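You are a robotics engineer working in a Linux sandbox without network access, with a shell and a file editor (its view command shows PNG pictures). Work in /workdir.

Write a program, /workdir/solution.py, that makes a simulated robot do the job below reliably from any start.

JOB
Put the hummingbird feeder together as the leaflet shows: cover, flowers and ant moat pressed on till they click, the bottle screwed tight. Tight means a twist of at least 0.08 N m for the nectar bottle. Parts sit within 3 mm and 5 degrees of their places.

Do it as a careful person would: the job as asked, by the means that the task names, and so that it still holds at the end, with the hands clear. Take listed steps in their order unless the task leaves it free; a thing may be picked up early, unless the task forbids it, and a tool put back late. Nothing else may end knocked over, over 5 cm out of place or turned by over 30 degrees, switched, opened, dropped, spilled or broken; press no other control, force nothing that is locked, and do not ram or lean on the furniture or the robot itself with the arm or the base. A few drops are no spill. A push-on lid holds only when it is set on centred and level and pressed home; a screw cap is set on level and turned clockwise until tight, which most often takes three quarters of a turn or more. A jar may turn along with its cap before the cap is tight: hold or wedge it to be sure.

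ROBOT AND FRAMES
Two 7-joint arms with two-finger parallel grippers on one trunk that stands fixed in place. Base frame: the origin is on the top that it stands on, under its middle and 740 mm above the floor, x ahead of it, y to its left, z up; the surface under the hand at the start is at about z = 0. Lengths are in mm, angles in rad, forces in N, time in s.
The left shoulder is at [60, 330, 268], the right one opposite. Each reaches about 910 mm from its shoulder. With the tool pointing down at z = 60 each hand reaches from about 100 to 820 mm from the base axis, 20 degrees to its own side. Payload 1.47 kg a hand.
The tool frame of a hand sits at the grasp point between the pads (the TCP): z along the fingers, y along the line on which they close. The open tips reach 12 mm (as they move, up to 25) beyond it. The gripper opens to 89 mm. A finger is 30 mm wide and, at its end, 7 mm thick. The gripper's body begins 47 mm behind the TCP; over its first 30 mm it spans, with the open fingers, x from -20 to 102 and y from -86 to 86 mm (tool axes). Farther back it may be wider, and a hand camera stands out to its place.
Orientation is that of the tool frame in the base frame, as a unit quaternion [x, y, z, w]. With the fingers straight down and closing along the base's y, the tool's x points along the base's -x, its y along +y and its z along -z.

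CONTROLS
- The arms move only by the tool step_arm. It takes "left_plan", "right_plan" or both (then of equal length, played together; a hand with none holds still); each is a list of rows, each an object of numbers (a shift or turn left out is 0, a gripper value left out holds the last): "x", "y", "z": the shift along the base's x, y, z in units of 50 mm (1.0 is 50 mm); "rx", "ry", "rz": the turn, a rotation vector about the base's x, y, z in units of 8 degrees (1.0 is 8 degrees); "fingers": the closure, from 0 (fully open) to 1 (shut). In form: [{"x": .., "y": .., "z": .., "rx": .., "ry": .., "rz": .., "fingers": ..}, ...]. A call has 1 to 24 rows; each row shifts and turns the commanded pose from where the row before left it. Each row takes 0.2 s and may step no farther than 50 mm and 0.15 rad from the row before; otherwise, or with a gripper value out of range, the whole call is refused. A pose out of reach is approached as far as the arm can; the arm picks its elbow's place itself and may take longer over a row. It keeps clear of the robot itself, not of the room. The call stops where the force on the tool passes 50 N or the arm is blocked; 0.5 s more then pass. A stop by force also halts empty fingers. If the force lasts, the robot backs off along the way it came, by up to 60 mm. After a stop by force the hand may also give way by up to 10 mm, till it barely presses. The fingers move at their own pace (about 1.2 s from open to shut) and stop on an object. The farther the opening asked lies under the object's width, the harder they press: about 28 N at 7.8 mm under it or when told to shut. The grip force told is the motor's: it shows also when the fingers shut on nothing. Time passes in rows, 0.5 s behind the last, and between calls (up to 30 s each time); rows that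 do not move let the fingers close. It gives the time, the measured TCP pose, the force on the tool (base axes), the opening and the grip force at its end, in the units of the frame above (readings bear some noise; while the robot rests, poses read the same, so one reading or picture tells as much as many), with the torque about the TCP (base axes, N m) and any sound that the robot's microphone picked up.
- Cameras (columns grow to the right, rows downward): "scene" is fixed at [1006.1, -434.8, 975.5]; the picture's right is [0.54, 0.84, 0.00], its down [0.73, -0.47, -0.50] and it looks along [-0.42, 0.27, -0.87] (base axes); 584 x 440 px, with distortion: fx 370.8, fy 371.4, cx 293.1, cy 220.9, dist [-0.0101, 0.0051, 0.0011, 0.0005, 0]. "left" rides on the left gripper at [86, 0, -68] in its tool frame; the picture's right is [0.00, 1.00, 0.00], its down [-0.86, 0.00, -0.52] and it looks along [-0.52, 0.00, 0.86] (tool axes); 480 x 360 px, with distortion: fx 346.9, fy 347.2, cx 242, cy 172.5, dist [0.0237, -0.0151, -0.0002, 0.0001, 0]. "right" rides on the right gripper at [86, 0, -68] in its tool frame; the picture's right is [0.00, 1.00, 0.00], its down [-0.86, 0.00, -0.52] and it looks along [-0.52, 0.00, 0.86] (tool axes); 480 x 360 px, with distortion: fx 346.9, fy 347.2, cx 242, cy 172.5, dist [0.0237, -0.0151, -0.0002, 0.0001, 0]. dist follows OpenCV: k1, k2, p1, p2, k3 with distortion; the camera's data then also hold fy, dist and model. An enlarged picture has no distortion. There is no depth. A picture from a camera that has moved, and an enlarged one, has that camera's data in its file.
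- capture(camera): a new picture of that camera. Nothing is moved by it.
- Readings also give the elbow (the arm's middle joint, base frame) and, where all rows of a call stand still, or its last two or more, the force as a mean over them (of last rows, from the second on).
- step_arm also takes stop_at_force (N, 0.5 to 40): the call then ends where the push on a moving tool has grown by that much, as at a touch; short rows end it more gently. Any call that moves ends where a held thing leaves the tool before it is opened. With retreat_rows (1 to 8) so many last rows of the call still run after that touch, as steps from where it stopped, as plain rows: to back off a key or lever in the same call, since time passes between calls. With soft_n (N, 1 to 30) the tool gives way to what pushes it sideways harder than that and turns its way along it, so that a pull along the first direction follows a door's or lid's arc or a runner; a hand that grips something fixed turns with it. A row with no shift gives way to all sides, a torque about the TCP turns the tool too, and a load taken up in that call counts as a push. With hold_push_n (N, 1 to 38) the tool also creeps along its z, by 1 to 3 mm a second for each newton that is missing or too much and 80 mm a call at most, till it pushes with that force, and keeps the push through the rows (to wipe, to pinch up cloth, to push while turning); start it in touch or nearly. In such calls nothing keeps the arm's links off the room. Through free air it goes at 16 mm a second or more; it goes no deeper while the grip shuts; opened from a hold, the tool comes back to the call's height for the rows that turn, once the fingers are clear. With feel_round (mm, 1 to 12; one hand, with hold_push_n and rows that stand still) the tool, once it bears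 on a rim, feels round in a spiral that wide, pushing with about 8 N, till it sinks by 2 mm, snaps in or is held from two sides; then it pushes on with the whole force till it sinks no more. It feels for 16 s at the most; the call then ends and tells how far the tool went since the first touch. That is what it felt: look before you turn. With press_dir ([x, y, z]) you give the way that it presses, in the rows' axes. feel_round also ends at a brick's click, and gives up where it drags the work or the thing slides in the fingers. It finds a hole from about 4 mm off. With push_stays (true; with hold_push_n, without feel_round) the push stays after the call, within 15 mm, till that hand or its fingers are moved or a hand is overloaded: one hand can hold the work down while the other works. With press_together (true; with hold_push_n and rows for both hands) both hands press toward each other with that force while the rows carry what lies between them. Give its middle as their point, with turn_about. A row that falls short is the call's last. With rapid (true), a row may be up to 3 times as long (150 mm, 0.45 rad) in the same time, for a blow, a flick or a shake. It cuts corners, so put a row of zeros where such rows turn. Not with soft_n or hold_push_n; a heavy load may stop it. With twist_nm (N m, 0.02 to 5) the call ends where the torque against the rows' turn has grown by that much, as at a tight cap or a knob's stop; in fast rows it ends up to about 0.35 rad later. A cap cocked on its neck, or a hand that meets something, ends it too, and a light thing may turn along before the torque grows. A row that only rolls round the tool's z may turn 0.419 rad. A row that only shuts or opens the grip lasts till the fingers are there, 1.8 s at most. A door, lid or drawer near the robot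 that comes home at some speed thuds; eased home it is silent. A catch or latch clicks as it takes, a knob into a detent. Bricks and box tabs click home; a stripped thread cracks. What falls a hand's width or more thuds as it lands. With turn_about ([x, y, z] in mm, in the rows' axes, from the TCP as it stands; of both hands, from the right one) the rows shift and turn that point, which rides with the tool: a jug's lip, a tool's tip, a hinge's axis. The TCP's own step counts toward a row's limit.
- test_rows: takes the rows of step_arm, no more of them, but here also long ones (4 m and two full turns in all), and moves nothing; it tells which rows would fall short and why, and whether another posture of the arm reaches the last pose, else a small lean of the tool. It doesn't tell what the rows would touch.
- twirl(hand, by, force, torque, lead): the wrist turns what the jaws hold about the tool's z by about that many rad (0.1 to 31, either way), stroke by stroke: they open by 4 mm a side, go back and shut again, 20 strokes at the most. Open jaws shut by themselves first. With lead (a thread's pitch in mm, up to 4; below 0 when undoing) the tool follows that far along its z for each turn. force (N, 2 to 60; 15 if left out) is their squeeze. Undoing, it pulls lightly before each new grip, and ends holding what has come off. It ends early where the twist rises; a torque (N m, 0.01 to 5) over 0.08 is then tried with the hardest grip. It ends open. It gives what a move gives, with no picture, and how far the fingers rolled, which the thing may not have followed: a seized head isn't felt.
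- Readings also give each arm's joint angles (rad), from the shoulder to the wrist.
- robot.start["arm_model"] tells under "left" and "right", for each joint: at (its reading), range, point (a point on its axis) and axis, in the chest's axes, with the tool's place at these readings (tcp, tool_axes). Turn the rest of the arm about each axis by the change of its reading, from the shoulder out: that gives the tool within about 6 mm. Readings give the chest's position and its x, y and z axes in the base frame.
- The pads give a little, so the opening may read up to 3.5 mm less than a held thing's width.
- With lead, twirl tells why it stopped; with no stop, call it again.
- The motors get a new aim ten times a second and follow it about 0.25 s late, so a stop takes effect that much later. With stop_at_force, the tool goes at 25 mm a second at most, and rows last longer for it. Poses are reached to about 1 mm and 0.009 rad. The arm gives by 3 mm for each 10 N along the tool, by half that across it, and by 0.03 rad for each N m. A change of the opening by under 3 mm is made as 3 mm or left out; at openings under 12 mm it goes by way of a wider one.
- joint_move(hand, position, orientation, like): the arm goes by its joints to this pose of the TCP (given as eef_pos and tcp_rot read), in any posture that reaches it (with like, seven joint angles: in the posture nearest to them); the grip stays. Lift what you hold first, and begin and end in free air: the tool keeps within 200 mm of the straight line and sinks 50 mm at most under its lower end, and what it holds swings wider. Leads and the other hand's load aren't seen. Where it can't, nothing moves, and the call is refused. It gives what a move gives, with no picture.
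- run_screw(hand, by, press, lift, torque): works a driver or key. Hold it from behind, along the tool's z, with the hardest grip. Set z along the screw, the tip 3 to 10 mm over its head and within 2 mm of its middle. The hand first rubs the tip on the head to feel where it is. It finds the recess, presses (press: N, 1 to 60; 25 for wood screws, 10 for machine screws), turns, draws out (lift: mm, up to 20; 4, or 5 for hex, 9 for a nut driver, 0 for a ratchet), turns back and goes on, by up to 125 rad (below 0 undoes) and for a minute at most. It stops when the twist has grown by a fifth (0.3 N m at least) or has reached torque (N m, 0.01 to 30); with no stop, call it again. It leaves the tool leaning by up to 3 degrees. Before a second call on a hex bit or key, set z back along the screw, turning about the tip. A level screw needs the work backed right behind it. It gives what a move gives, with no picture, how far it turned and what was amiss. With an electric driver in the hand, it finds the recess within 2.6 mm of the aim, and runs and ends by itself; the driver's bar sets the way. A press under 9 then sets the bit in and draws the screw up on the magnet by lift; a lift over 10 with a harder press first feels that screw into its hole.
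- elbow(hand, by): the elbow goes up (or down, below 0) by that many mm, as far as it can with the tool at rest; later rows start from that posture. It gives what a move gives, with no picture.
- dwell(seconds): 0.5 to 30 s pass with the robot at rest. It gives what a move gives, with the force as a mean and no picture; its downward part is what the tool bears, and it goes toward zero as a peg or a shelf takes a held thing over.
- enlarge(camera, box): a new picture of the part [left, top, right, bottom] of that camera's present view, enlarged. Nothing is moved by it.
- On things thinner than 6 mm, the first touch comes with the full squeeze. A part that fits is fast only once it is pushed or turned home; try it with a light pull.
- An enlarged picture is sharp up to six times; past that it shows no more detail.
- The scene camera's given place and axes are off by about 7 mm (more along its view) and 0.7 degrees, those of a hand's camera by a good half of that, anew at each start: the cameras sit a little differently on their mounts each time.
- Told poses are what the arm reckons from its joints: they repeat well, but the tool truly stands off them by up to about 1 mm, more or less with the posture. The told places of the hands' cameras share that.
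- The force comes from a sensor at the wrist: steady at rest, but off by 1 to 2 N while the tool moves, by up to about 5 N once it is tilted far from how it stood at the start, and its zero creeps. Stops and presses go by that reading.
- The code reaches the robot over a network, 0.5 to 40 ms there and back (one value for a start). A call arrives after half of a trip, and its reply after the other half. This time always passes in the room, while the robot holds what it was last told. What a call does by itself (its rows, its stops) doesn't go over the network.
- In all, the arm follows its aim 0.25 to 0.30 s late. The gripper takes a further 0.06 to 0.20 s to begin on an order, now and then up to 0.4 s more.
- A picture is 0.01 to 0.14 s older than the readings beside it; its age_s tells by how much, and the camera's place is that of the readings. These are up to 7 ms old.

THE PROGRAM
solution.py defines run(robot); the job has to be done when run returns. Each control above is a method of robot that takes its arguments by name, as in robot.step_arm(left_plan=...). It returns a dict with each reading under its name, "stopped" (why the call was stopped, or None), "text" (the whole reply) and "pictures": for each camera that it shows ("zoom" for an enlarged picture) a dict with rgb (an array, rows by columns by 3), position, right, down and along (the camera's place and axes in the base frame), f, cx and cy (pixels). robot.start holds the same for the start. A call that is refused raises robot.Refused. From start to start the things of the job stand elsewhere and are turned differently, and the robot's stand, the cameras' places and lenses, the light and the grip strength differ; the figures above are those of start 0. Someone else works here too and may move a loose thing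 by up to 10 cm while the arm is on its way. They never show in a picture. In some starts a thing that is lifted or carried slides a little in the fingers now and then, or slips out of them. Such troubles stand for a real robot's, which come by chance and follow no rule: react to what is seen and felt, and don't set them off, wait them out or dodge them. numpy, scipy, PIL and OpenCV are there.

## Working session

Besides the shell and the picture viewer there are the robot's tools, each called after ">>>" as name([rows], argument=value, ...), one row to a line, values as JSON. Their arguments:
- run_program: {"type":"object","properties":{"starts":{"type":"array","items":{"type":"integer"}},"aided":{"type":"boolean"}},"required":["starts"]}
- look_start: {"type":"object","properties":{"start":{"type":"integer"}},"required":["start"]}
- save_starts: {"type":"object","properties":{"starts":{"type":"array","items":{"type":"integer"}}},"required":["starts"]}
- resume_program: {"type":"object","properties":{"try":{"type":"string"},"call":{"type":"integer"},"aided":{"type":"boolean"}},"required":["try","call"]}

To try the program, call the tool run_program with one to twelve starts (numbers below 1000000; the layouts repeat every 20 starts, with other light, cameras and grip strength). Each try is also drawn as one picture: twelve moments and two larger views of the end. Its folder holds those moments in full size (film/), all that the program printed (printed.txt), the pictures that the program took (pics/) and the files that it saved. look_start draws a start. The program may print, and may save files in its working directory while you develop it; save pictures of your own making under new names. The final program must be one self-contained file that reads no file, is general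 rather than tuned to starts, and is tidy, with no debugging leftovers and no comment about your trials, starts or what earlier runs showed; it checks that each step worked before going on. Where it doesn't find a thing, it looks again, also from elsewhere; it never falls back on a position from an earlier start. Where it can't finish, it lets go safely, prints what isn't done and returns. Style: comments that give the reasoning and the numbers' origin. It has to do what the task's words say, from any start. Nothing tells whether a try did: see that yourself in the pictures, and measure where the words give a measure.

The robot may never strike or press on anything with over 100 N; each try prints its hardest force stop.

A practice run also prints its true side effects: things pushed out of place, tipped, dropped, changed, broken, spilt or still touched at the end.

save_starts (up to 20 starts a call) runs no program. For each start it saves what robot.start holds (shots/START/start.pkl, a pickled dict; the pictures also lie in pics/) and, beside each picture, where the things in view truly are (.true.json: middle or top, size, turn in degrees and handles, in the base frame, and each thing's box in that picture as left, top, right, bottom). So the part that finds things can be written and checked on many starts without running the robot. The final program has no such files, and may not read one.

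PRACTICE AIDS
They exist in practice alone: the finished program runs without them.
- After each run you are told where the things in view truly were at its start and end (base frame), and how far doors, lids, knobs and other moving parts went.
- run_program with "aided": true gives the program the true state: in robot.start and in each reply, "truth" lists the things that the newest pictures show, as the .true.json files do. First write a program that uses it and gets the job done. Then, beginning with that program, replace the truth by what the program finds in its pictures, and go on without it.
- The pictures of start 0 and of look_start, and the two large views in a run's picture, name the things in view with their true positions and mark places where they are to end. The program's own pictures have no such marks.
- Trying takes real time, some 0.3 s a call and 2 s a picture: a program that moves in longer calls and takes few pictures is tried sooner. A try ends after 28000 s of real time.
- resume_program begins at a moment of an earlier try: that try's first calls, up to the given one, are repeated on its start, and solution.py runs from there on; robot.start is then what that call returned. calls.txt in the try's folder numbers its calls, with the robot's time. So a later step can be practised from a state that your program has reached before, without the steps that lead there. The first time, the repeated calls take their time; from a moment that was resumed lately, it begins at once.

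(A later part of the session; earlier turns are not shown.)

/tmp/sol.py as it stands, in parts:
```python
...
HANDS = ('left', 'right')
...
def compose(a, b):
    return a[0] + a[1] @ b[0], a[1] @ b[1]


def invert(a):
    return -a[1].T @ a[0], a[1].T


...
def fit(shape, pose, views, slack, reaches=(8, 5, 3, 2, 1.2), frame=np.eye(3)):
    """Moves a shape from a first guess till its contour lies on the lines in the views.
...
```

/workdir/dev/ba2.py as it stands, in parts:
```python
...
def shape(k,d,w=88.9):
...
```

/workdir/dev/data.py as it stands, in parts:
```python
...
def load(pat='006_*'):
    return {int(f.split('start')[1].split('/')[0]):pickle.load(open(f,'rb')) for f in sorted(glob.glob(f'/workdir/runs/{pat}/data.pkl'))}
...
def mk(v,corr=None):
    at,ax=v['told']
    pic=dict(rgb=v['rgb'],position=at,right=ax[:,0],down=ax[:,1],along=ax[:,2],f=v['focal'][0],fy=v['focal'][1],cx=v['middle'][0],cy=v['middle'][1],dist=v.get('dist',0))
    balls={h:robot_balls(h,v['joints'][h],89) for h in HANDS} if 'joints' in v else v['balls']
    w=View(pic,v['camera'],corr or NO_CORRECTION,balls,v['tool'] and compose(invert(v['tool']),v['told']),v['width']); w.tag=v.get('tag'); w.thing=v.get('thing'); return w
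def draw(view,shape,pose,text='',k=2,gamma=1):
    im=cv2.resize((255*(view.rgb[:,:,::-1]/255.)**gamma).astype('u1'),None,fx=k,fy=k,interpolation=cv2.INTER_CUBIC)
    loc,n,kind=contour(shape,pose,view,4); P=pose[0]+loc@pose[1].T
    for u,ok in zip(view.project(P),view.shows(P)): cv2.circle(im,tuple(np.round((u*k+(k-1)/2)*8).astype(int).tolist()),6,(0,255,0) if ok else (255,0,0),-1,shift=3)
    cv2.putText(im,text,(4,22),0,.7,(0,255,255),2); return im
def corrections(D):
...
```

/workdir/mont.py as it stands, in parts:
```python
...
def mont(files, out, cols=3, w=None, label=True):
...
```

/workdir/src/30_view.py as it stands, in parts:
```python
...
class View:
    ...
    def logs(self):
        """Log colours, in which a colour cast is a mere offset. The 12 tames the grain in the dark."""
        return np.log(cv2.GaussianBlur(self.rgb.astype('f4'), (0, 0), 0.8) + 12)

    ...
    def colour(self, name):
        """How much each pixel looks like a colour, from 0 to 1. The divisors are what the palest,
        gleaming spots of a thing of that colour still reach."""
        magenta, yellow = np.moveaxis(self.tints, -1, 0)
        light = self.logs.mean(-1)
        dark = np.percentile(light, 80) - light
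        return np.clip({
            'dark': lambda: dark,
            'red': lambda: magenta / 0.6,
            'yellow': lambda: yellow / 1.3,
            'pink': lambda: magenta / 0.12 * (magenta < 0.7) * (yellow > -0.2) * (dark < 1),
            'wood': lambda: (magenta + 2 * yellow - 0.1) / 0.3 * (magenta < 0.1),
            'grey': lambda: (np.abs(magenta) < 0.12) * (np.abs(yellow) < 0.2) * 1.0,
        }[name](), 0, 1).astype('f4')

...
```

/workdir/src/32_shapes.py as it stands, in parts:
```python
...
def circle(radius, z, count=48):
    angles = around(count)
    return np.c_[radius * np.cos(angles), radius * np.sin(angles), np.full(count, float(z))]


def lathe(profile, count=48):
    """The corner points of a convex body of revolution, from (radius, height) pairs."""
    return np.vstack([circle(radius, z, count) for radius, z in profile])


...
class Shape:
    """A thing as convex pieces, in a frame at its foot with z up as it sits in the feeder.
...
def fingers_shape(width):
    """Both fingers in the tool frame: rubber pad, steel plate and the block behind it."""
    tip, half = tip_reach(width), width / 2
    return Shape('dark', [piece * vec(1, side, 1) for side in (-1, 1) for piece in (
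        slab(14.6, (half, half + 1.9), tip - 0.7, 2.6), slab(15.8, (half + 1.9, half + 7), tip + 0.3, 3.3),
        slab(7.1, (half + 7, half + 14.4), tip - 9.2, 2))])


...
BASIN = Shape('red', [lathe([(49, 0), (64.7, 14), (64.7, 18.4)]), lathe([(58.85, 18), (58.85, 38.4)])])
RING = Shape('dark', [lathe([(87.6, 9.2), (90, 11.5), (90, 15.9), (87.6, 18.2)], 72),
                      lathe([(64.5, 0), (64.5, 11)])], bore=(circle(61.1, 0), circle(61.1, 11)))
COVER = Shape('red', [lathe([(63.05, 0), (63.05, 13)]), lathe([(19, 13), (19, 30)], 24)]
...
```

View /workdir/v/a.png

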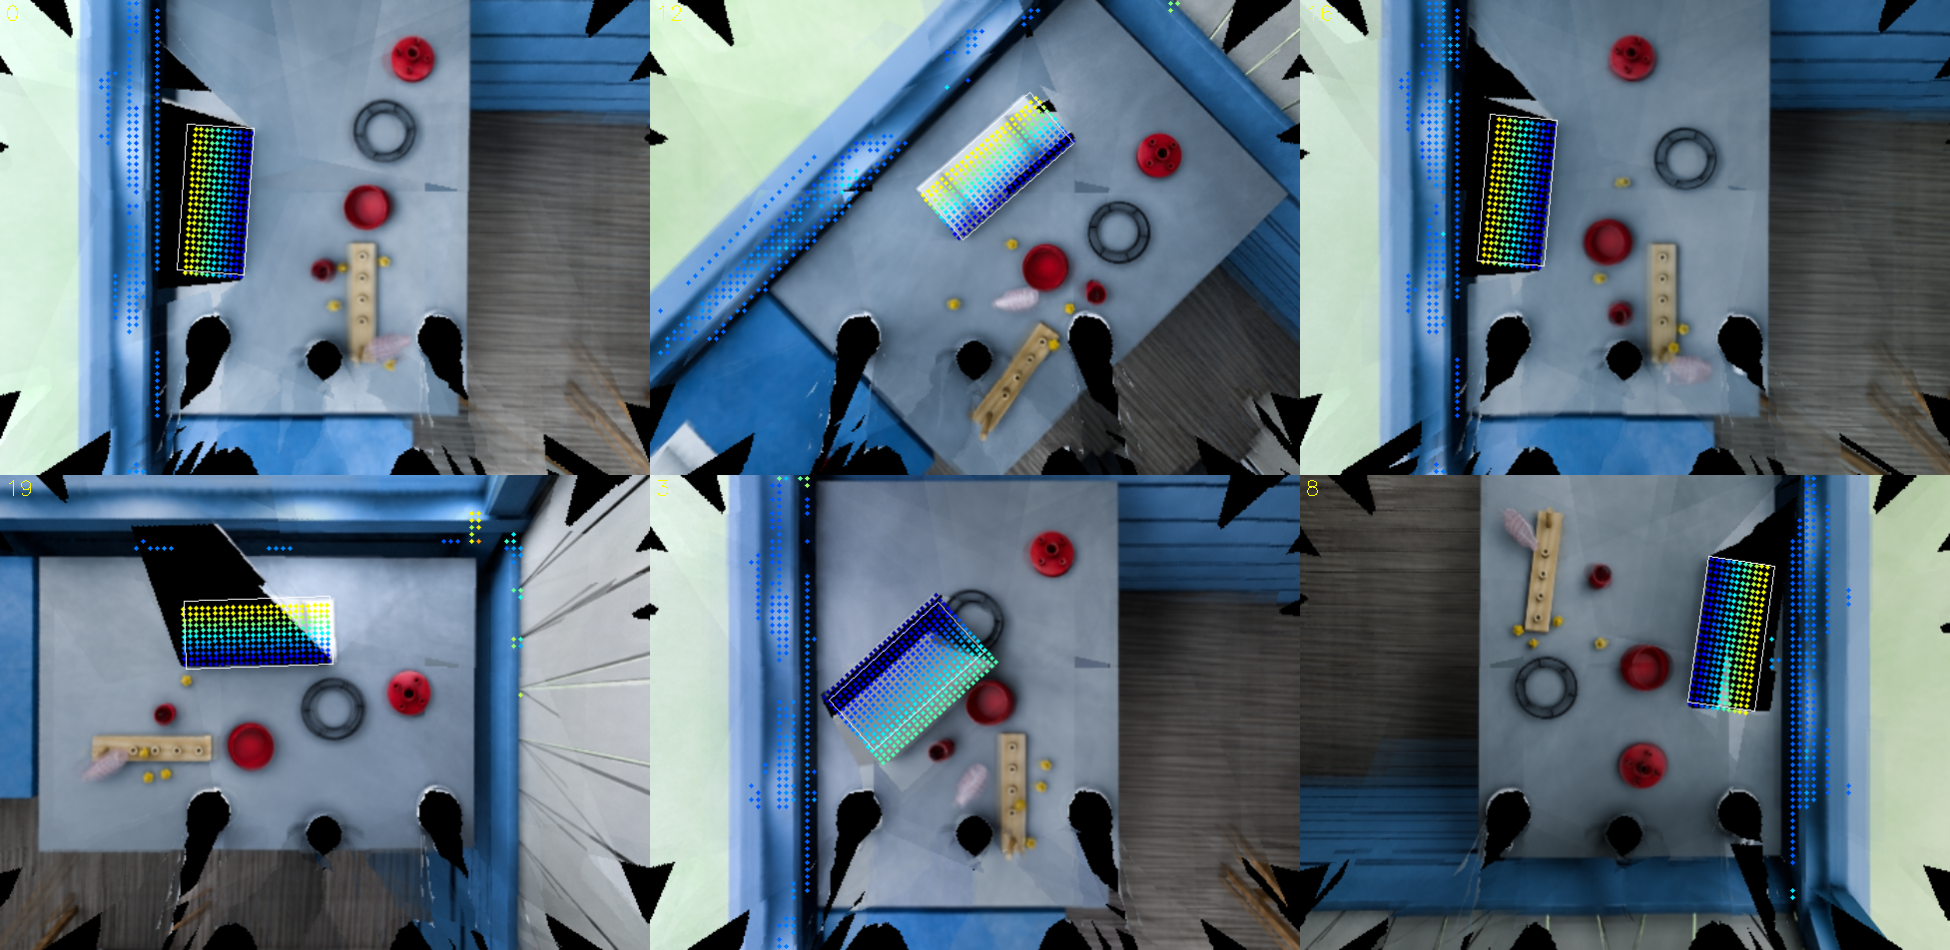

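```bash
cd /workdir; python3 -c "
import pickle,numpy as np
L=pickle.load(open('dev/layouts.pkl','rb'))
for s in L:
    print(s,' | '.join('%s %d,%d,%d t%d'%(n.split()[-1][:4],*c,np.degrees(t) if t<4 else t) for n,c,sz,y,t in L[s] if 1))
"; ls runs; ls runs/009_start0 runs/009_start0/* | head -40
```

```text
0 basi 432,-124,20 t0 | ring 656,-168,10 t0 | cove 872,-249,15 t0 | flow -26,-193,13 t0 | flow 145,-29,13 t0 | flow 255,-51,11 t124 | bott 43,-188,29 t78 | moat 253,2,28 t0 | leaf 459,313,133 t0 | boar 153,-109,28 t0
1 basi 450,-144,20 t0 | ring 681,-142,10 t0 | cove 869,-12,15 t0 | flow 237,52,13 t0 | flow 361,3,13 t0 | flow -7,-131,25 t0 | flow 144,-121,25 t7 | bott 203,-191,27 t90 | moat 137,71,28 t0 | leaf 513,271,133 t0 | boar 153,-110,28 t0
2 basi 194,195,20 t0 | ring 386,60,10 t0 | cove 304,-222,15 t0 | flow 394,522,13 t0 | flow 166,563,25 t0 | flow 383,381,13 t0 | bott 349,444,27 t90 | moat 415,321,28 t0 | leaf 614,249,133 t0 | boar 194,539,28 t0
3 basi 377,-45,20 t0 | ring 614,10,10 t0 | cove 811,-223,15 t0 | flow -34,-161,13 t0 | flow 193,-202,13 t0 | flow 130,-188,13 t0 | flow 87,-129,24 t41 | bott 142,14,27 t90 | moat 242,94,28 t0 | leaf 454,196,76 t99
4 basi 285,239,20 t0 | ring 211,33,10 t0 | cove 342,-215,15 t0 | flow 169,261,13 t0 | flow 360,533,13 t0 | flow 260,438,12 t41 | flow 159,633,13 t0 | bott 14,796,27 t90 | moat 339,464,28 t0 | leaf 615,90,133 t0 | boar 212,538,28 t0
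5 basi 206,207,20 t0 | ring 304,-34,10 t0 | cove 297,-250,15 t0 | flow 143,449,25 t0 | flow 340,297,13 t0 | flow 316,514,13 t0 | flow 122,586,13 t0 | bott 365,421,27 t90 | moat 355,202,28 t0 | leaf 632,180,133 t0 | boar 175,502,28 t0
6 basi 379,250,20 t0 | ring 361,22,10 t0 | cove 170,-179,15 t0 | flow 177,438,13 t0 | flow 173,613,25 t0 | flow 298,463,13 t0 | flow 151,118,13 t0 | bott 116,578,27 t90 | moat 392,459,28 t0 | leaf 632,265,133 t0 | boar 216,542,28 t0
7 basi 253,237,20 t0 | ring 271,-3,10 t0 | cove 390,-227,15 t0 | flow 254,572,25 t0 | flow 120,601,13 t0 | flow 333,579,13 t0 | flow 384,269,13 t0 | bott 116,763,27 t90 | moat 357,405,28 t0 | leaf 568,170,133 t0 | boar 231,561,28 t0
8 basi 476,-63,20 t0 | ring 420,220,10 t0 | cove 191,-55,15 t0 | flow 547,259,11 t126 | flow 548,66,13 t0 | flow 610,189,12 t41 | flow 584,304,13 t0 | bott 856,293,27 t90 | moat 734,71,28 t0 | leaf 575,-305,133 t0
9 basi 217,215,20 t0 | ring 282,-2,10 t0 | cove 307,-255,15 t0 | flow 148,486,13 t0 | flow 174,564,13 t0 | flow 267,424,25 t0 | flow 300,556,13 t0 | bott 370,532,27 t90 | moat 340,291,28 t0 | leaf 589,123,133 t0 | boar 240,498,28 t0
10 basi 413,233,20 t0 | ring 350,40,10 t0 | cove 313,-189,15 t0 | flow 281,266,13 t0 | flow 388,432,13 t0 | flow 210,274,13 t0 | flow 214,163,13 t0 | bott 138,620,27 t90 | moat 383,551,28 t0 | leaf 634,269,133 t0 | boar 240,498,28 t0
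11 basi 422,135,20 t0 | ring 212,-82,10 t0 | cove 18,148,15 t0 | flow 588,-53,13 t0 | flow 627,29,13 t0 | flow 365,-45,13 t0 | flow 800,172,13 t0 | bott 674,193,28 t85 | moat 729,-131,28 t0 | leaf 560,-335,133 t0
12 basi 262,-205,20 t0 | ring 359,-416,10 t0 | cove 583,-534,15 t0 | flow 137,-273,13 t0 | flow 324,-106,13 t0 | flow 41,-228,25 t0 | flow 150,59,13 t0 | bott 171,-121,27 t90 | leaf 554,-62,133 t0
13 basi 349,259,20 t0 | ring 295,10,10 t0 | cove 256,-197,15 t0 | flow 376,448,13 t0 | flow 101,558,13 t0 | flow 277,396,11 t124 | flow 268,369,13 t0 | bott 113,686,27 t90 | moat 171,215,28 t0 | leaf 588,273,133 t0 | boar 238,605,28 t0
14 basi 246,232,20 t0 | ring 314,-7,10 t0 | cove 345,-256,15 t0 | flow 373,494,13 t0 | flow 291,384,25 t0 | flow 163,692,13 t0 | flow 416,147,13 t0 | bott 176,602,27 t90 | moat 386,295,28 t0 | boar 269,516,28 t0 | leaf 626,254,133 t0
15 basi 180,6,20 t0 | ring 351,-200,10 t0 | cove 232,-439,15 t0 | flow 178,372,13 t0 | flow 148,431,11 t124 | flow 308,-60,13 t0 | flow 421,0,13 t0 | bott 321,352,27 t90 | moat 479,187,28 t0 | leaf 567,-138,133 t0 | boar 240,298,28 t0
16 basi 334,47,20 t0 | ring 575,-171,10 t0 | cove 870,-19,15 t0 | flow 33,-142,25 t0 | flow 225,69,13 t0 | flow 78,-168,13 t0 | flow 507,4,13 t0 | bott -20,-189,29 t78 | moat 129,12,28 t0 | leaf 485,309,133 t0
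17 basi 326,228,20 t0 | ring 257,-39,10 t0 | cove 338,-258,15 t0 | flow 146,590,13 t0 | flow 169,307,13 t0 | flow 439,278,13 t0 | flow 198,712,12 t41 | bott 317,536,27 t90 | moat 418,393,28 t0 | leaf 595,160,133 t0 | boar 244,537,28 t0
18 basi 500,-70,20 t0 | ring 699,-31,10 t0 | cove 911,-180,15 t0 | flow 221,37,13 t0 | flow 224,-38,13 t0 | flow 425,64,13 t0 | flow 179,-206,13 t0 | bott -147,-100,26 t91 | moat 337,6,28 t0 | leaf 500,339,133 t0 | boar 203,-110,28 t0
19 basi 254,212,20 t0 | ring 356,-26,10 t0 | cove 401,-244,15 t0 | flow 157,508,13 t0 | flow 439,398,13 t0 | flow 167,457,13 t0 | flow 234,513,24 t41 | bott 204,616,39 t90 | moat 344,454,28 t0 | leaf 579,191,133 t0 | boar 240,498,28 t0
002_start11
003_start11
004_start15
005_start15
005_start35
006_start0
006_start12
006_start16
006_start19
006_start3
006_start8
007_start3
008_start3
009_start104
009_start124
009_start144
009_start24
009_start4
009_start44
009_start64
009_start84
010_start4
011_start4
012_start4
013_start4
014_start4
015_start4ls: cannot access 'runs/009_start0': No such file or directory
ls: cannot access 'runs/009_start0/*': No such file or directory
```

```bash
cd /workdir; for s in 4 24 44 64; do echo == $s; grep -E "inhand|look|calib|truth|grip|OFF" runs/009_start$s/log.txt | cut -c1-190 | head -34; done | head -90
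```

```text
== 4
/workdir/runs/009_start4 OFF 0
calib right [-3.04  3.02  9.03] 0.9910116929274339
calib left [ 4.52 -0.    4.45] 0.9685388452866498
  look left [284.74 238.32   0.45] [-0. -0.  1.] 0.98
grip basin t 23.2 [334.9 209.6  47.9] F [ 0.   0.1 -0.2] T [-0.03, -0.04, 0.0] w 5.3 None left joints allow a turn about the tool's z of: [4.712, -1.745] [('arm_model', {'left': {'at': [-1.5
  inhand d [-0.27  0.66  0.43] [ 0.33  0.05 -0.63] 0.93
  look left [349.81 169.81   0.11] [0. 0. 1.] 0.81
  look left [209.97  33.24  -0.35] [-0. -0.  1.] 0.93
grip ring t 39.6 [282.5 -12.9  32.1] F [-0.2 -0.4 -0.2] T [0.07, -0.02, -0.01] w 7.1 None left joints allow a turn about the tool's z of: [5.76, -1.047] [('arm_model', {'left': {'at': [-1.50
  inhand d [-2.37 -0.8  -1.18] [ 0.07  0.03 -0.3 ] 0.76
  truth [(' basin', [350.0, 170.0, 20.0], -82.0, 0), ('h ring', [350.0, 170.0, 28.0], -178.0, 0)]
  look left [349.27 170.17  17.89] [-0.   -0.01  1.  ] 0.7
  look left [349.45 167.48  25.19] [-0.01  0.14  0.99] 0.33
  look right [ 343.38 -213.73   -0.32] [-0.   -0.01  1.  ] 0.96
grip cover t 61.0 [ 343.1 -214.1   38.8] F [ 0.  -0.3 -0.1] T [0.05, -0.01, 0.01] w 38.8 None right joints allow a turn about the tool's z of: [4.014, -2.269] [('arm_model', {'left': {'at': 
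  inhand d [-1.15 -0.17  0.71] [-0.14 -0.14  2.68] 0.92
  truth [(' basin', [352.0, 176.0, 20.0], -82.0, 0), ('h ring', [352.0, 177.0, 27.0], -178.0, 0), (' cover', [352.0, 176.0, 45.0], -75.0, 0)]
  truth [(' basin', [351.0, 175.0, 20.0], -82.0, 0), ('h ring', [351.0, 176.0, 28.0], -178.0, 0), (' cover', [351.0, 175.0, 45.0], -75.0, 0)]
  look left [351.53 175.65  30.07] [-0.01 -0.    1.  ] 0.98
  look right [349.38 170.42  40.  ] [-0.01 -0.01  1.  ] 0.12
  look left [360.55 532.41   0.15] [-0. -0.  1.] 0.97
grip flower t 105.3 [360.9 532.4  37.8] F [0.1 0.3 0.6] T [0.0, -0.04, 0.0] w 13.9 None left joints allow a turn about the tool's z of: [3.665, -2.269] [('arm_model', {'left': {'at': [-1.503
  inhand d [-0.19  0.33 -0.42] [ 0.07 -1.56  0.75] 1.0
  inhand d [ 0.45  0.31 -0.16] [0.12 0.72 0.39] 1.0
  look left [351.6  175.29  29.83] [-0.01 -0.    1.  ] 0.93
  truth [(' basin', [357.0, 173.0, 21.0], -82.0, 2), ('h ring', [357.0, 173.0, 29.0], -179.0, 2), (' cover', [358.0, 172.0, 46.0], -76.0, 2), ('flower', [395.0, 150.0, 57.0], -111.0, 2)]
  truth [(' basin', [354.0, 177.0, 20.0], -81.0, 0), ('h ring', [354.0, 178.0, 28.0], -177.0, 0), (' cover', [354.0, 177.0, 45.0], -74.0, 0), ('flower', [391.0, 156.0, 58.0], -110.0, 0)]
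  look left [159.74 632.98  -0.12] [-0. -0.  1.] 0.99
grip flower t 139.8 [159.2 633.3  37.7] F [ 0.2  0.  -0.1] T [0.04, 0.02, 0.0] w 13.9 None left joints allow a turn about the tool's z of: [3.84, -2.269] [('arm_model', {'left': {'at': [-1.5
  inhand d [-0.57 -0.13 -0.21] [-0.   -1.29  0.16] 0.93
  inhand d [ 0.74  0.17 -0.57] [-0.63  1.16  3.73] 0.97
  look left [353.65 176.87  30.13] [-0.01 -0.    1.  ] 0.9
  truth [(' basin', [359.0, 174.0, 20.0], -81.0, 0), ('h ring', [360.0, 175.0, 27.0], -178.0, 0), (' cover', [359.0, 175.0, 45.0], -75.0, 0), ('flower', [396.0, 153.0, 58.0], -110.0, 0), ('f
  truth [(' basin', [359.0, 173.0, 20.0], -83.0, 0), ('h ring', [359.0, 173.0, 28.0], -180.0, 0), (' cover', [359.0, 173.0, 45.0], -77.0, 0), ('flower', [395.0, 150.0, 58.0], -112.0, 0), ('f
== 24
/workdir/runs/009_start24 OFF 2.2
calib right [ 2.69 -3.73 -3.9 ] 0.5947744390937719
calib left [-2.76 -0.45 -3.47] 0.892859935760498
  look left [284.   238.92   0.39] [ 0. -0.  1.] 0.99
grip basin t 22.5 [312.2 189.1  47.7] F [0.2 0.1 0.4] T [-0.02, 0.01, 0.0] w 0.0 None left joints allow a turn about the tool's z of: [4.887, -2.793] [('arm_model', {'left': {'at': [-1.49697
  inhand d [0.77 0.02 0.35] [ 0.   -1.08 -0.06] 0.08
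  look left [349.11 169.5    0.02] [0. 0. 1.] 0.04
  look left [210.35  33.47  -0.39] [-0.  0.  1.] 0.88
grip ring t 39.3 [207.  -52.3  31.1] F [-0.1  0.1  0.1] T [-0.03, -0.01, -0.01] w 8.7 None left joints allow a turn about the tool's z of: [5.061, -1.92] [('arm_model', {'left': {'at': [-1.4
  inhand d [-0.53 -1.32  0.32] [-0.01 -0.08 -0.13] 1.0
  truth [('h ring', [344.0, 163.0, 23.0], -144.0, 12)]
  look left [347.4  171.62  18.35] [-0.  0.  1.] 0.23
  look left [347.22 172.22  25.01] [ 0.01 -0.03  1.  ] 0.1
  look right [ 343.02 -215.5     0.26] [-0.  0.  1.] 0.97
grip cover t 59.1 [ 342.9 -216.1   38.8] F [0.2 0.3 0. ] T [-0.04, 0.02, 0.02] w 38.7 None right joints allow a turn about the tool's z of: [4.014, -2.269] [('arm_model', {'left': {'at': [-1
  inhand d [0.77 0.19 0.48] [-0.19 -0.2   0.08] 0.99
  truth [('h ring', [353.0, 177.0, 23.0], -142.0, 12), (' cover', [356.0, 179.0, 41.0], -75.0, 10)]
  truth [('h ring', [348.0, 172.0, 23.0], -144.0, 12), (' cover', [347.0, 166.0, 39.0], -80.0, 12)]
  look left [347.98 167.86  25.22] [-0.  0.  1.] 0.42
  look right [346.91 171.58  40.  ] [0.03 0.   1.  ] 0.13
  look left [359.95 533.18   0.13] [-0.  0.  1.] 0.99
grip flower t 105.0 [359.9 533.5  38.6] F [0.1 0.4 0.2] T [-0.07, 0.0, 0.0] w 14.1 None left joints allow a turn about the tool's z of: [3.665, -2.269] [('arm_model', {'left': {'at': [-1.496
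  inhand d [-0.65  0.03 -0.23] [-0.21 -1.99  1.06] 0.99
  inhand d [ 0.47 -0.09 -0.52] [ 0.05 -0.05  0.49] 1.0
  look left [348.06 168.12  25.36] [-0.  0.  1.] 0.4
  truth [('h ring', [344.0, 170.0, 10.0], -140.0, 0), (' cover', [350.0, 163.0, 27.0], -81.0, 3), ('flower', [391.0, 145.0, 46.0], -113.0, 1)]
  truth [('h ring', [344.0, 169.0, 10.0], -140.0, 0), (' cover', [348.0, 164.0, 26.0], -81.0, 0), ('flower', [402.0, 149.0, 37.0], -103.0, 42)]
  look left [159.32 633.69  -0.14] [-0.  0.  1.] 0.99
grip flower t 140.6 [158.9 633.7  37.8] F [-0.4  0.6  0.1] T [-0.08, -0.05, 0.0] w 14.1 None left joints allow a turn about the tool's z of: [3.84, -2.269] [('arm_model', {'left': {'at': [-1
  inhand d [-1.09 -0.25 -0.05] [-0.19 -2.15  0.  ] 0.87
  inhand d [ 0.13 -0.28 -0.11] [-0.09  0.72  0.01] 0.77
  look left [347.43 168.28  25.19] [-0.  0.  1.] 0.29
  truth [('h ring', [345.0, 168.0, 10.0], -140.0, 0), (' cover', [351.0, 162.0, 29.0], -82.0, 13), ('flower', [379.0, 179.0, 42.0], -106.0, 54), ('flower', [313.0, 190.0, 39.0], -94.0, 2)]
  truth [('h ring', [345.0, 169.0, 10.0], -140.0, 0), (' cover', [354.0, 159.0, 26.0], -81.0, 1), ('flower', [384.0, 175.0, 37.0], -96.0, 42), ('flower', [314.0, 156.0, 36.0], 125.0, 123)]
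== 44
/workdir/runs/009_start44 OFF 0
calib right [-0.32 -5.05  1.81] 0.9910082404996142
calib left [-1.81 -0.56  1.81] 0.6808487892150878
  look left [285.13 238.66  -0.07] [-0. -0.  1.] 0.9
grip basin t 15.4 [334.4 209.1  47.3] F [ 0.  -0.2  0. ] T [-0.01, -0.04, 0.0] w 5.2 None left joints allow a turn about the tool's z of: [4.712, -1.745] [('arm_model', {'left': {'at': [-0.5
  inhand d [-2.42  0.18 -0.22] [ 0.52 -0.64 -1.1 ] 0.93
  look left [349.96 170.18   0.1 ] [0. 0. 1.] 0.95
  look left [210.18  33.25  -0.28] [0. 0. 1.] 0.91
grip ring t 31.9 [207.  -53.3  30.7] F [-0.1  0.   0.1] T [-0.02, -0.03, 0.0] w 8.7 None left joints allow a turn about the tool's z of: [5.061, -1.92] [('arm_model', {'left': {'at': [-0.551
  inhand d [ 0.14 -0.61 -0.52] [-0.14 -0.41 -0.08] 0.8
  truth [(' basin', [350.0, 170.0, 20.0], -97.0, 0), ('h ring', [350.0, 171.0, 28.0], -150.0, 0)]
  look left [349.26 171.27  17.7 ] [-0. -0.  1.] 0.68
  look left [348.8  170.31  25.03] [0.02 0.05 1.  ] 0.11
  look right [ 341.85 -215.11   -0.15] [ 0.   -0.01  1.  ] 0.98
grip cover t 52.8 [ 342.1 -214.6   38.5] F [0.2 0.1 0.5] T [0.03, 0.08, -0.01] w 38.9 None right joints allow a turn about the tool's z of: [4.014, -2.269] [('arm_model', {'left': {'at': [-0
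  inhand d [0.22 0.08 0.16] [-0.2  -0.18 -0.06] 0.9
  truth [(' basin', [352.0, 176.0, 20.0], -97.0, 0), ('h ring', [351.0, 176.0, 28.0], -150.0, 0), (' cover', [352.0, 176.0, 45.0], -74.0, 0)]
  truth [(' basin', [352.0, 175.0, 20.0], -97.0, 0), ('h ring', [351.0, 175.0, 28.0], -151.0, 0), (' cover', [352.0, 175.0, 45.0], -74.0, 0)]
  look left [352.26 175.62  30.03] [-0. -0.  1.] 0.88
```

```bash
cd /workdir/dev; cat > t_v.py <<'E'
from data import *
D=pickle.load(open('/workdir/runs/009_start4/data.pkl','rb'))
print([(i,v['tag'],v['camera'][0]) for i,v in enumerate(D)])
ims=[]
for i,v in enumerate(D):
    if v['tag'] in('held','look','wide'):
        im=v['rgb'][:,:,::-1].copy(); cv2.putText(im,f"{i} {v['tag']}",(5,25),0,.8,(0,255,255),2); ims.append(im)
mont(ims,'/workdir/v/a.png',6,320)
E
python3 t_v.py
```

```text
[(0, 'finger', 'r'), (1, 'finger', 'r'), (2, 'finger', 'l'), (3, 'finger', 'l'), (4, 'look', 'l'), (5, 'held', 'l'), (6, 'look', 'l'), (7, 'look', 'l'), (8, 'held', 'l'), (9, 'look', 'l'), (10, 'look', 'l'), (11, 'look', 'r'), (12, 'held', 'r'), (13, 'obs', 'l'), (14, 'obs', 'l'), (15, 'look', 'l'), (16, 'look', 'r'), (17, 'look', 'l'), (18, 'held', 'l'), (19, 'held', 'l'), (20, 'look', 'l'), (21, 'obs', 'r'), (22, 'obs', 'r'), (23, 'look', 'l'), (24, 'held', 'l'), (25, 'held', 'l'), (26, 'look', 'l'), (27, 'obs', 'r'), (28, 'obs', 'r'), (29, 'look', 'l')]
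```

View /workdir/v/a.png

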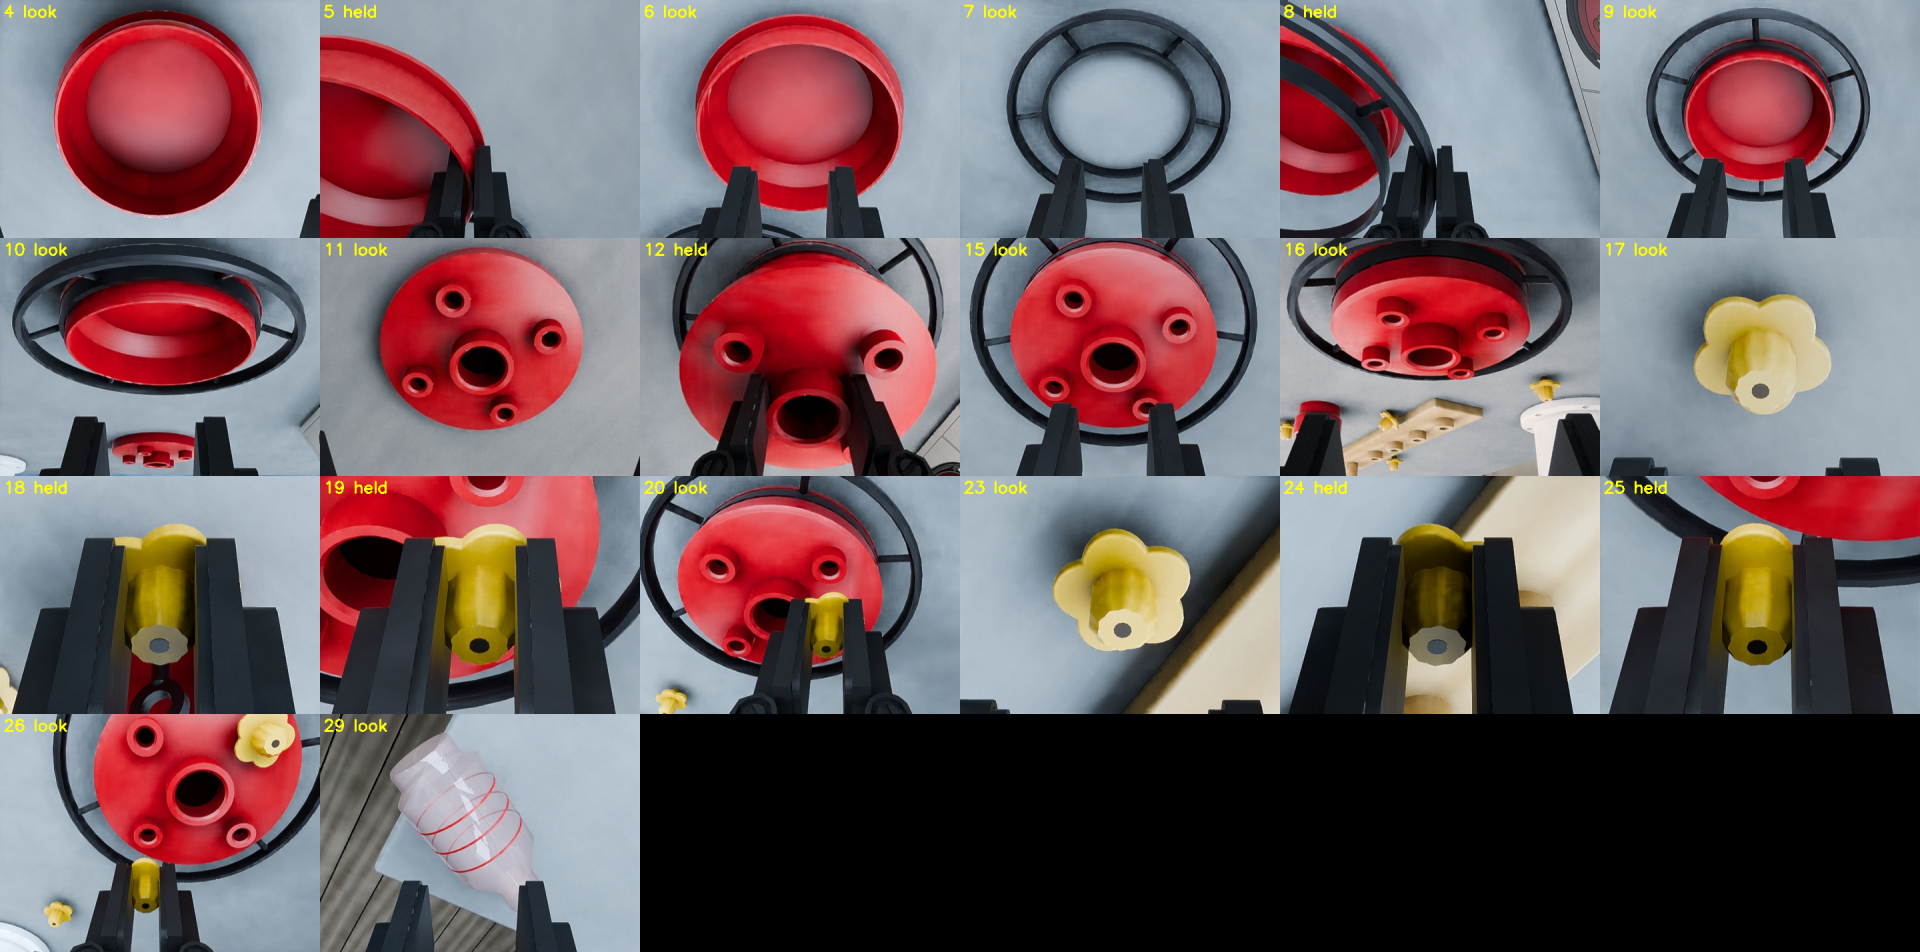

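```bash
cd /workdir; grep -hE "^(touch|down|ring down|lift|fast)" runs/009_start{4,44,64,84,104}/log.txt runs/01[345]*/log.txt | sed -e 's/ left joints.*//' -e 's/ right joints.*//' | cut -c1-260 | head -32; grep -h "push" runs/015_start4/log.txt | cut -c1-300 | head; python3 - <<'E'
import json
t=json.load(open('/workdir/shots/19/pics/000_scene.true.json'))
print([x for x in t['things'] if 'bottle' in x['name'] or x.get('tilt')][:3])
E
```

```text
lift t 24.2 [333.6 208.6 107.3] F [-0.4  0.2 -1.3] T [-0.05, -0.09, 0.0] w 5.3 None
down t 29.0 [399.9 141.7  47.9] F [ 0.  -0.1  0.2] T [0.06, 0.0, 0.0] w 5.3 stopped in row 1 (left hand): the force on the tool changed by as much as was asked; the commanded pose now lies on the row's line, as far along as the tool got
lift t 40.6 [283.2 -12.2  91.2] F [-0.2  0.  -0.4] T [-0.03, -0.05, -0.01] w 7.1 None
ring down t 47.2 [425.4 127.9  49.4] F [0.  0.  0.4] T [0.02, 0.06, 0.0] w 7.1 stopped in row 1 (left hand): the force on the tool changed by as much as was asked; the commanded pose now lies on the row's line, as far along as the tool got
lift t 62.1 [ 343.2 -214.1   97.9] F [ 0.  -0.1 -0.7] T [0.02, -0.01, 0.0] w 38.8 None
touch t 67.0 [348.4 171.2  70.6] F [ 0.3 -0.2  0.6] T [0.04, 0.0, 0.0] w 38.8 stopped in row 1 (right hand): the force on the tool changed by as much as was asked; the commanded pose now lies on the row's line, as far along as the tool got
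lift t 106.2 [360.3 532.2  97.8] F [ 0.4  0.1 -0.2] T [0.0, 0.05, 0.0] w 13.9 None
touch t 113.8 [388.5 153.4  84.2] F [ 0.  -0.6  0.7] T [0.06, 0.02, 0.0] w 13.9 stopped in row 1 (left hand): the force on the tool changed by as much as was asked; the commanded pose now lies on the row's line, as far along as the tool got
lift t 140.8 [160.  632.1  97. ] F [0.3 0.1 0.1] T [-0.01, 0.03, 0.0] w 13.9 None
touch t 147.5 [317.3 197.9  84. ] F [ 0.4 -0.3  1. ] T [0.04, 0.04, 0.0] w 13.6 stopped in row 1 (left hand): the force on the tool changed by as much as was asked; the commanded pose now lies on the row's line, as far along as the tool got
lift t 16.4 [334.4 210.2 107.5] F [-0.1  0.  -1. ] T [-0.01, -0.05, 0.0] w 5.2 None
down t 21.3 [390.1 129.5  47.6] F [0.1 0.1 0.3] T [-0.03, 0.02, 0.0] w 5.2 stopped in row 1 (left hand): the force on the tool changed by as much as was asked; the commanded pose now lies on the row's line, as far along as the tool got
lift t 33.0 [206.9 -53.1  92.1] F [ 0.2 -0.3 -0.3] T [0.02, 0.01, 0.01] w 8.7 None
ring down t 39.5 [393.5  93.7  48.2] F [0.  0.3 1.3] T [0.0, 0.05, -0.01] w 8.7 stopped in row 1 (left hand): the force on the tool changed by as much as was asked; the commanded pose now lies on the row's line, as far along as the tool got
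lift t 53.7 [ 342.  -216.    98.6] F [-0.1 -0.3 -0.6] T [0.03, -0.03, -0.01] w 38.9 None
touch t 58.8 [349.1 171.4  69.9] F [0.3 0.4 0.8] T [0.05, -0.04, 0.01] w 38.9 stopped in row 1 (right hand): the force on the tool changed by as much as was asked; the commanded pose now lies on the row's line, as far along as the tool got
lift t 97.3 [360.6 532.3  98. ] F [ 0.  -0.3  0. ] T [0.0, -0.01, 0.0] w 13.9 None
touch t 104.8 [390.5 154.5  84.1] F [-0.2  0.2  1.5] T [-0.01, -0.01, 0.0] w 13.9 stopped in row 1 (left hand): the force on the tool changed by as much as was asked; the commanded pose now lies on the row's line, as far along as the tool got
lift t 131.0 [159.2 633.7  97.6] F [-0.2  0.2  0.1] T [-0.02, -0.05, 0.01] w 13.9 None
touch t 137.7 [317.4 197.1  84.1] F [-0.1  0.1  1.3] T [-0.04, 0.0, 0.01] w 13.9 stopped in row 1 (left hand): the force on the tool changed by as much as was asked; the commanded pose now lies on the row's line, as far along as the tool got
lift t 24.5 [312.9 188.9 107.9] F [-0.1  0.1 -0.9] T [-0.05, -0.04, 0.0] w 6.0 None
down t 28.1 [363.9 114.6  49.6] F [ 0.  -0.3  0. ] T [0.03, 0.05, 0.0] w 6.0 stopped in row 1 (left hand): the force on the tool changed by as much as was asked; the commanded pose now lies on the row's line, as far along as the tool got
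lift t 40.0 [205.8 -51.3  87.9] F [-0.1 -0.5  0.3] T [0.07, 0.0, -0.01] w 0.0 stopped in row 2 (left hand): the held thing left the tool; the commanded pose is now the measured one
ring down t 46.4 [397.3  93.6  49.3] F [-0.1 -0.4  0.3] T [0.06, -0.02, -0.01] w 0.0 None
lift t 62.5 [ 341.8 -214.7   98.9] F [ 0.4  0.1 -0.4] T [-0.02, 0.03, 0.0] w 38.7 None
touch t 69.3 [349.  169.2  69.7] F [-0.1 -0.1  1.1] T [-0.02, 0.06, 0.01] w 38.7 stopped in row 1 (right hand): the force on the tool changed by as much as was asked; the commanded pose now lies on the row's line, as far along as the tool got
lift t 110.7 [359.4 531.8  97.2] F [ 0.4 -0.1  0.2] T [0.02, 0.07, 0.0] w 14.1 None
touch t 116.8 [391.3 153.   91.4] F [ 0.3 -0.4  0.4] T [0.04, 0.03, 0.0] w 14.1 stopped in row 1 (left hand): the force on the tool changed by as much as was asked; the commanded pose now lies on the row's line, as far along as the tool got
lift t 146.5 [159.2 631.6  98.5] F [ 0.1 -0.1  0.3] T [0.01, 0.02, -0.01] w 14.1 None
touch t 154.2 [322.  197.   83.6] F [ 0.6 -0.3  1.2] T [0.06, 0.0, -0.01] w 14.1 stopped in row 1 (left hand): the force on the tool changed by as much as was asked; the commanded pose now lies on the row's line, as far along as the tool got
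lift t 16.6 [333.7 210.9 107.1] F [-0.2  0.  -0.7] T [-0.01, -0.06, 0.01] w 5.2 None
down t 21.3 [390.  129.   48.6] F [-0.2 -0.2 -0.5] T [-0.01, -0.03, 0.0] w 5.2 stopped in row 1 (left hand): the force on the tool changed by as much as was asked; the commanded pose now lies on the row's line, as far along as the tool got
push t 314.6 [360.7 166.1 193.5] F [-0.5  1.6  9.8] T [0.21, 0.19, 0.01] w 54.7  
push t 315.5 [361.5 165.7 193.4] F [-3.   2.4 18. ] T [0.25, 0.24, 0.0] w 54.7  
push t 316.4 [362.6 165.3 192.2] F [-4.1  1.2 22. ] T [0.09, 0.16, -0.07] w 54.7  
push t 317.4 [362.8 164.7 185.1] F [-0.5  0.9 17.5] T [0.14, 0.15, -0.06] w 54.1  heard: snap
[{'name': 'plastic flower', 'centre': [234.0, 513.0, 24.0], 'size': [29.0, 28.0, 25.0], 'yaw': 4.0, 'tilt': 41, 'foot_top_z': [5.0, 42.0], 'box': [218, 323, 238, 343]}, {'name': 'nectar bottle', 'centre': [204.0, 616.0, 39.0], 'size': [54.0, 54.0, 120.0], 'yaw': 23.0, 'tilt': 90, 'foot_top_z': [12.0, 66.0], 'box': [162, 324, 219, 401]}]
```

```bash
cd /workdir; python3 - <<'E'
import re
p='src/30_view.py'; s=open(p).read()
s=s.replace("""        light = self.logs.mean(-1)
        dark = np.percentile(light, 80) - light
""","""        light = self.logs.max(-1)
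        dark = np.percentile(light, 80) - light
""")
open(p,'w').write(s)
p='src/32_shapes.py'; s=open(p).read()
s=s.replace("""RING = Shape('dark', [lathe([(87.6, 9.2), (90, 11.5), (90, 15.9), (87.6, 18.2)], 72),
                      lathe([(64.5, 0), (64.5, 11)])], bore=(circle(61.1, 0), circle(61.1, 11)))""",
"""RING = Shape('dark', [lathe([(87.6, 9.2), (90, 11.5), (90, 15.9), (87.6, 18.2)], 72),
                      lathe([(64.5, 0), (64.5, 11)])], bore=(circle(81.5, 11.5, 72), circle(81.5, 15.9, 72)))""")
open(p,'w').write(s)
E
cd dev; cat > t_r.py <<'E'
from data import *
import sol
A=load('006_*')
V=[]
for s,D in A.items():
    C=corrections(D)
    for v in D['views']:
        if v['tag']=='close' and 'ring' in v['thing']['name']: V.append((s,mk(v,C[v['camera']]),v['thing']))
for r,lo,hi in((80.5,11.5,15.9),(81,11.5,15.9),(81.5,11.5,15.9),(82,11.5,15.9),(82.5,11.5,15.9),(82,10.5,16.9),(82.5,10,17.4),(83,9.2,18.2)):
    sh=Shape('dark',RING.pieces,bore=(circle(r,lo,72),circle(r,hi,72)))
    print(r,lo,hi,[round(fit(sh,(np.array(t['centre'])*(1,1,0),np.eye(3)),[v],(10,10,.7,.01,.01,.01))[1],2) for s,v,t in V])
for pat in('006_*','009_*'):
  for s,D in load(pat).items():
    W=D['views'] if isinstance(D,dict) else D; out=[]
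    for h in HANDS:
        F=[mk(v) for v in W if v['tag']=='finger' and v['camera']==h]
        for w in F: w.robot_mask=np.zeros(w.rgb.shape[:2],'u1')
        pose,sc=fit(fingers_shape(F[0].width),F[0].tool,F,(4,4,4,.005,.005,.005),(7,6,4,3,2,1,.6),F[0].tool[1])
        out+=[compose(compose(invert(F[0].told),F[0].tool),compose(invert(pose),F[0].told))[0],round(sc,2)]
    print(s,*out)
E
python3 t_r.py
```

```text
80.5 11.5 15.9 [0.55, 0.55, 0.58, 0.62, 0.54, 0.55, 0.58, 0.57, 0.35, 0.56, 0.6]
81 11.5 15.9 [0.56, 0.6, 0.64, 0.66, 0.61, 0.62, 0.62, 0.62, 0.36, 0.63, 0.66]
81.5 11.5 15.9 [0.64, 0.65, 0.68, 0.69, 0.67, 0.66, 0.68, 0.66, 0.36, 0.66, 0.7]
82 11.5 15.9 [0.65, 0.67, 0.71, 0.73, 0.67, 0.69, 0.69, 0.69, 0.37, 0.7, 0.73]
82.5 11.5 15.9 [0.66, 0.68, 0.7, 0.74, 0.71, 0.7, 0.7, 0.7, 0.38, 0.71, 0.74]
82 10.5 16.9 [0.54, 0.59, 0.65, 0.71, 0.63, 0.64, 0.62, 0.63, 0.35, 0.65, 0.69]
82.5 10 17.4 [0.54, 0.58, 0.69, 0.72, 0.62, 0.64, 0.64, 0.64, 0.35, 0.67, 0.7]
83 9.2 18.2 [0.54, 0.54, 0.67, 0.68, 0.68, 0.57, 0.6, 0.62, 0.36, 0.65, 0.67]
0 [-0.56 -1.18 -6.16] 0.92 [ 1.25 -1.66  4.88] 0.85
12 [ 2.64  2.51 -3.6 ] 0.97 [-0.77  3.75  4.43] 0.89
16 [-2.98 -2.01 -7.57] 0.91 [ 0.41 -3.88 -1.22] 0.84
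19 [ 0.75 -3.69 -2.86] 0.96 [-2.    2.67 -0.38] 0.93
3 [ 2.26  0.24 -0.04] 0.98 [-1.89  3.8   2.73] 0.83
8 [4.3  1.94 6.06] 0.84 [ 1.62 -3.25 -7.44] 0.81
104 [ 0.73 -1.99  8.52] 0.93 [2.15 1.94 3.5 ] 0.99
124 [ 0.97  0.7  -2.54] 0.95 [-0.33  0.71  2.21] 0.71
144 [-1.62  0.48 -3.19] 0.94 [-1.06  3.33  2.55] 0.78
24 [-2.75 -0.45 -3.47] 0.93 [ 2.73 -3.72 -3.95] 0.77
4 [ 4.52 -0.    4.45] 0.97 [-3.04  3.02  9.03] 0.99
44 [-1.81 -0.56  1.8 ] 0.69 [-0.32 -5.05  1.81] 0.99
64 [-0.62  1.85 -3.01] 0.94 [ 0.99 -1.8  -0.53] 0.79
84 [-2.28  3.01  5.66] 0.76 [ 3.34  1.24 -3.62] 0.8
```

```bash
cd /workdir/dev; cat > t_r.py <<'E'
from data import *
A=load('006_*')
V=[]
for s,D in A.items():
    C=corrections(D)
    for v in D['views']:
        if v['tag']=='close' and 'ring' in v['thing']['name']: V.append((s,mk(v,C[v['camera']]),v['thing']))
sh=Shape('dark',RING.pieces,bore=(circle(82.5,11.5,72),circle(82.5,15.9,72))); ims=[]
for s,v,t in V[:1]+V[8:9]:
    p,sc=fit(sh,(np.array(t['centre'])*(1,1,0),np.eye(3)),[v],(10,10,.7,.01,.01,.01)); ims.append(draw(v,sh,p,f'{s} {sc:.2f}',gamma=.6))
for s,h in((44,'left'),(124,'right')):
    W=load(f'009_start{s}')[s]
    F=[mk(v) for v in W if v['tag']=='finger' and v['camera']==h]
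    for w in F: w.robot_mask=np.zeros(w.rgb.shape[:2],'u1')
    pose,sc=fit(fingers_shape(F[0].width),F[0].tool,F,(4,4,4,.005,.005,.005),(7,6,4,3,2,1,.6),F[0].tool[1])
    ims+=[draw(w,fingers_shape(w.width),pose,f'{s} {sc:.2f}',gamma=.6) for w in F]
mont(ims,'/workdir/v/a.png',3,660)
E
python3 t_r.py
```

```text
(no output)
```

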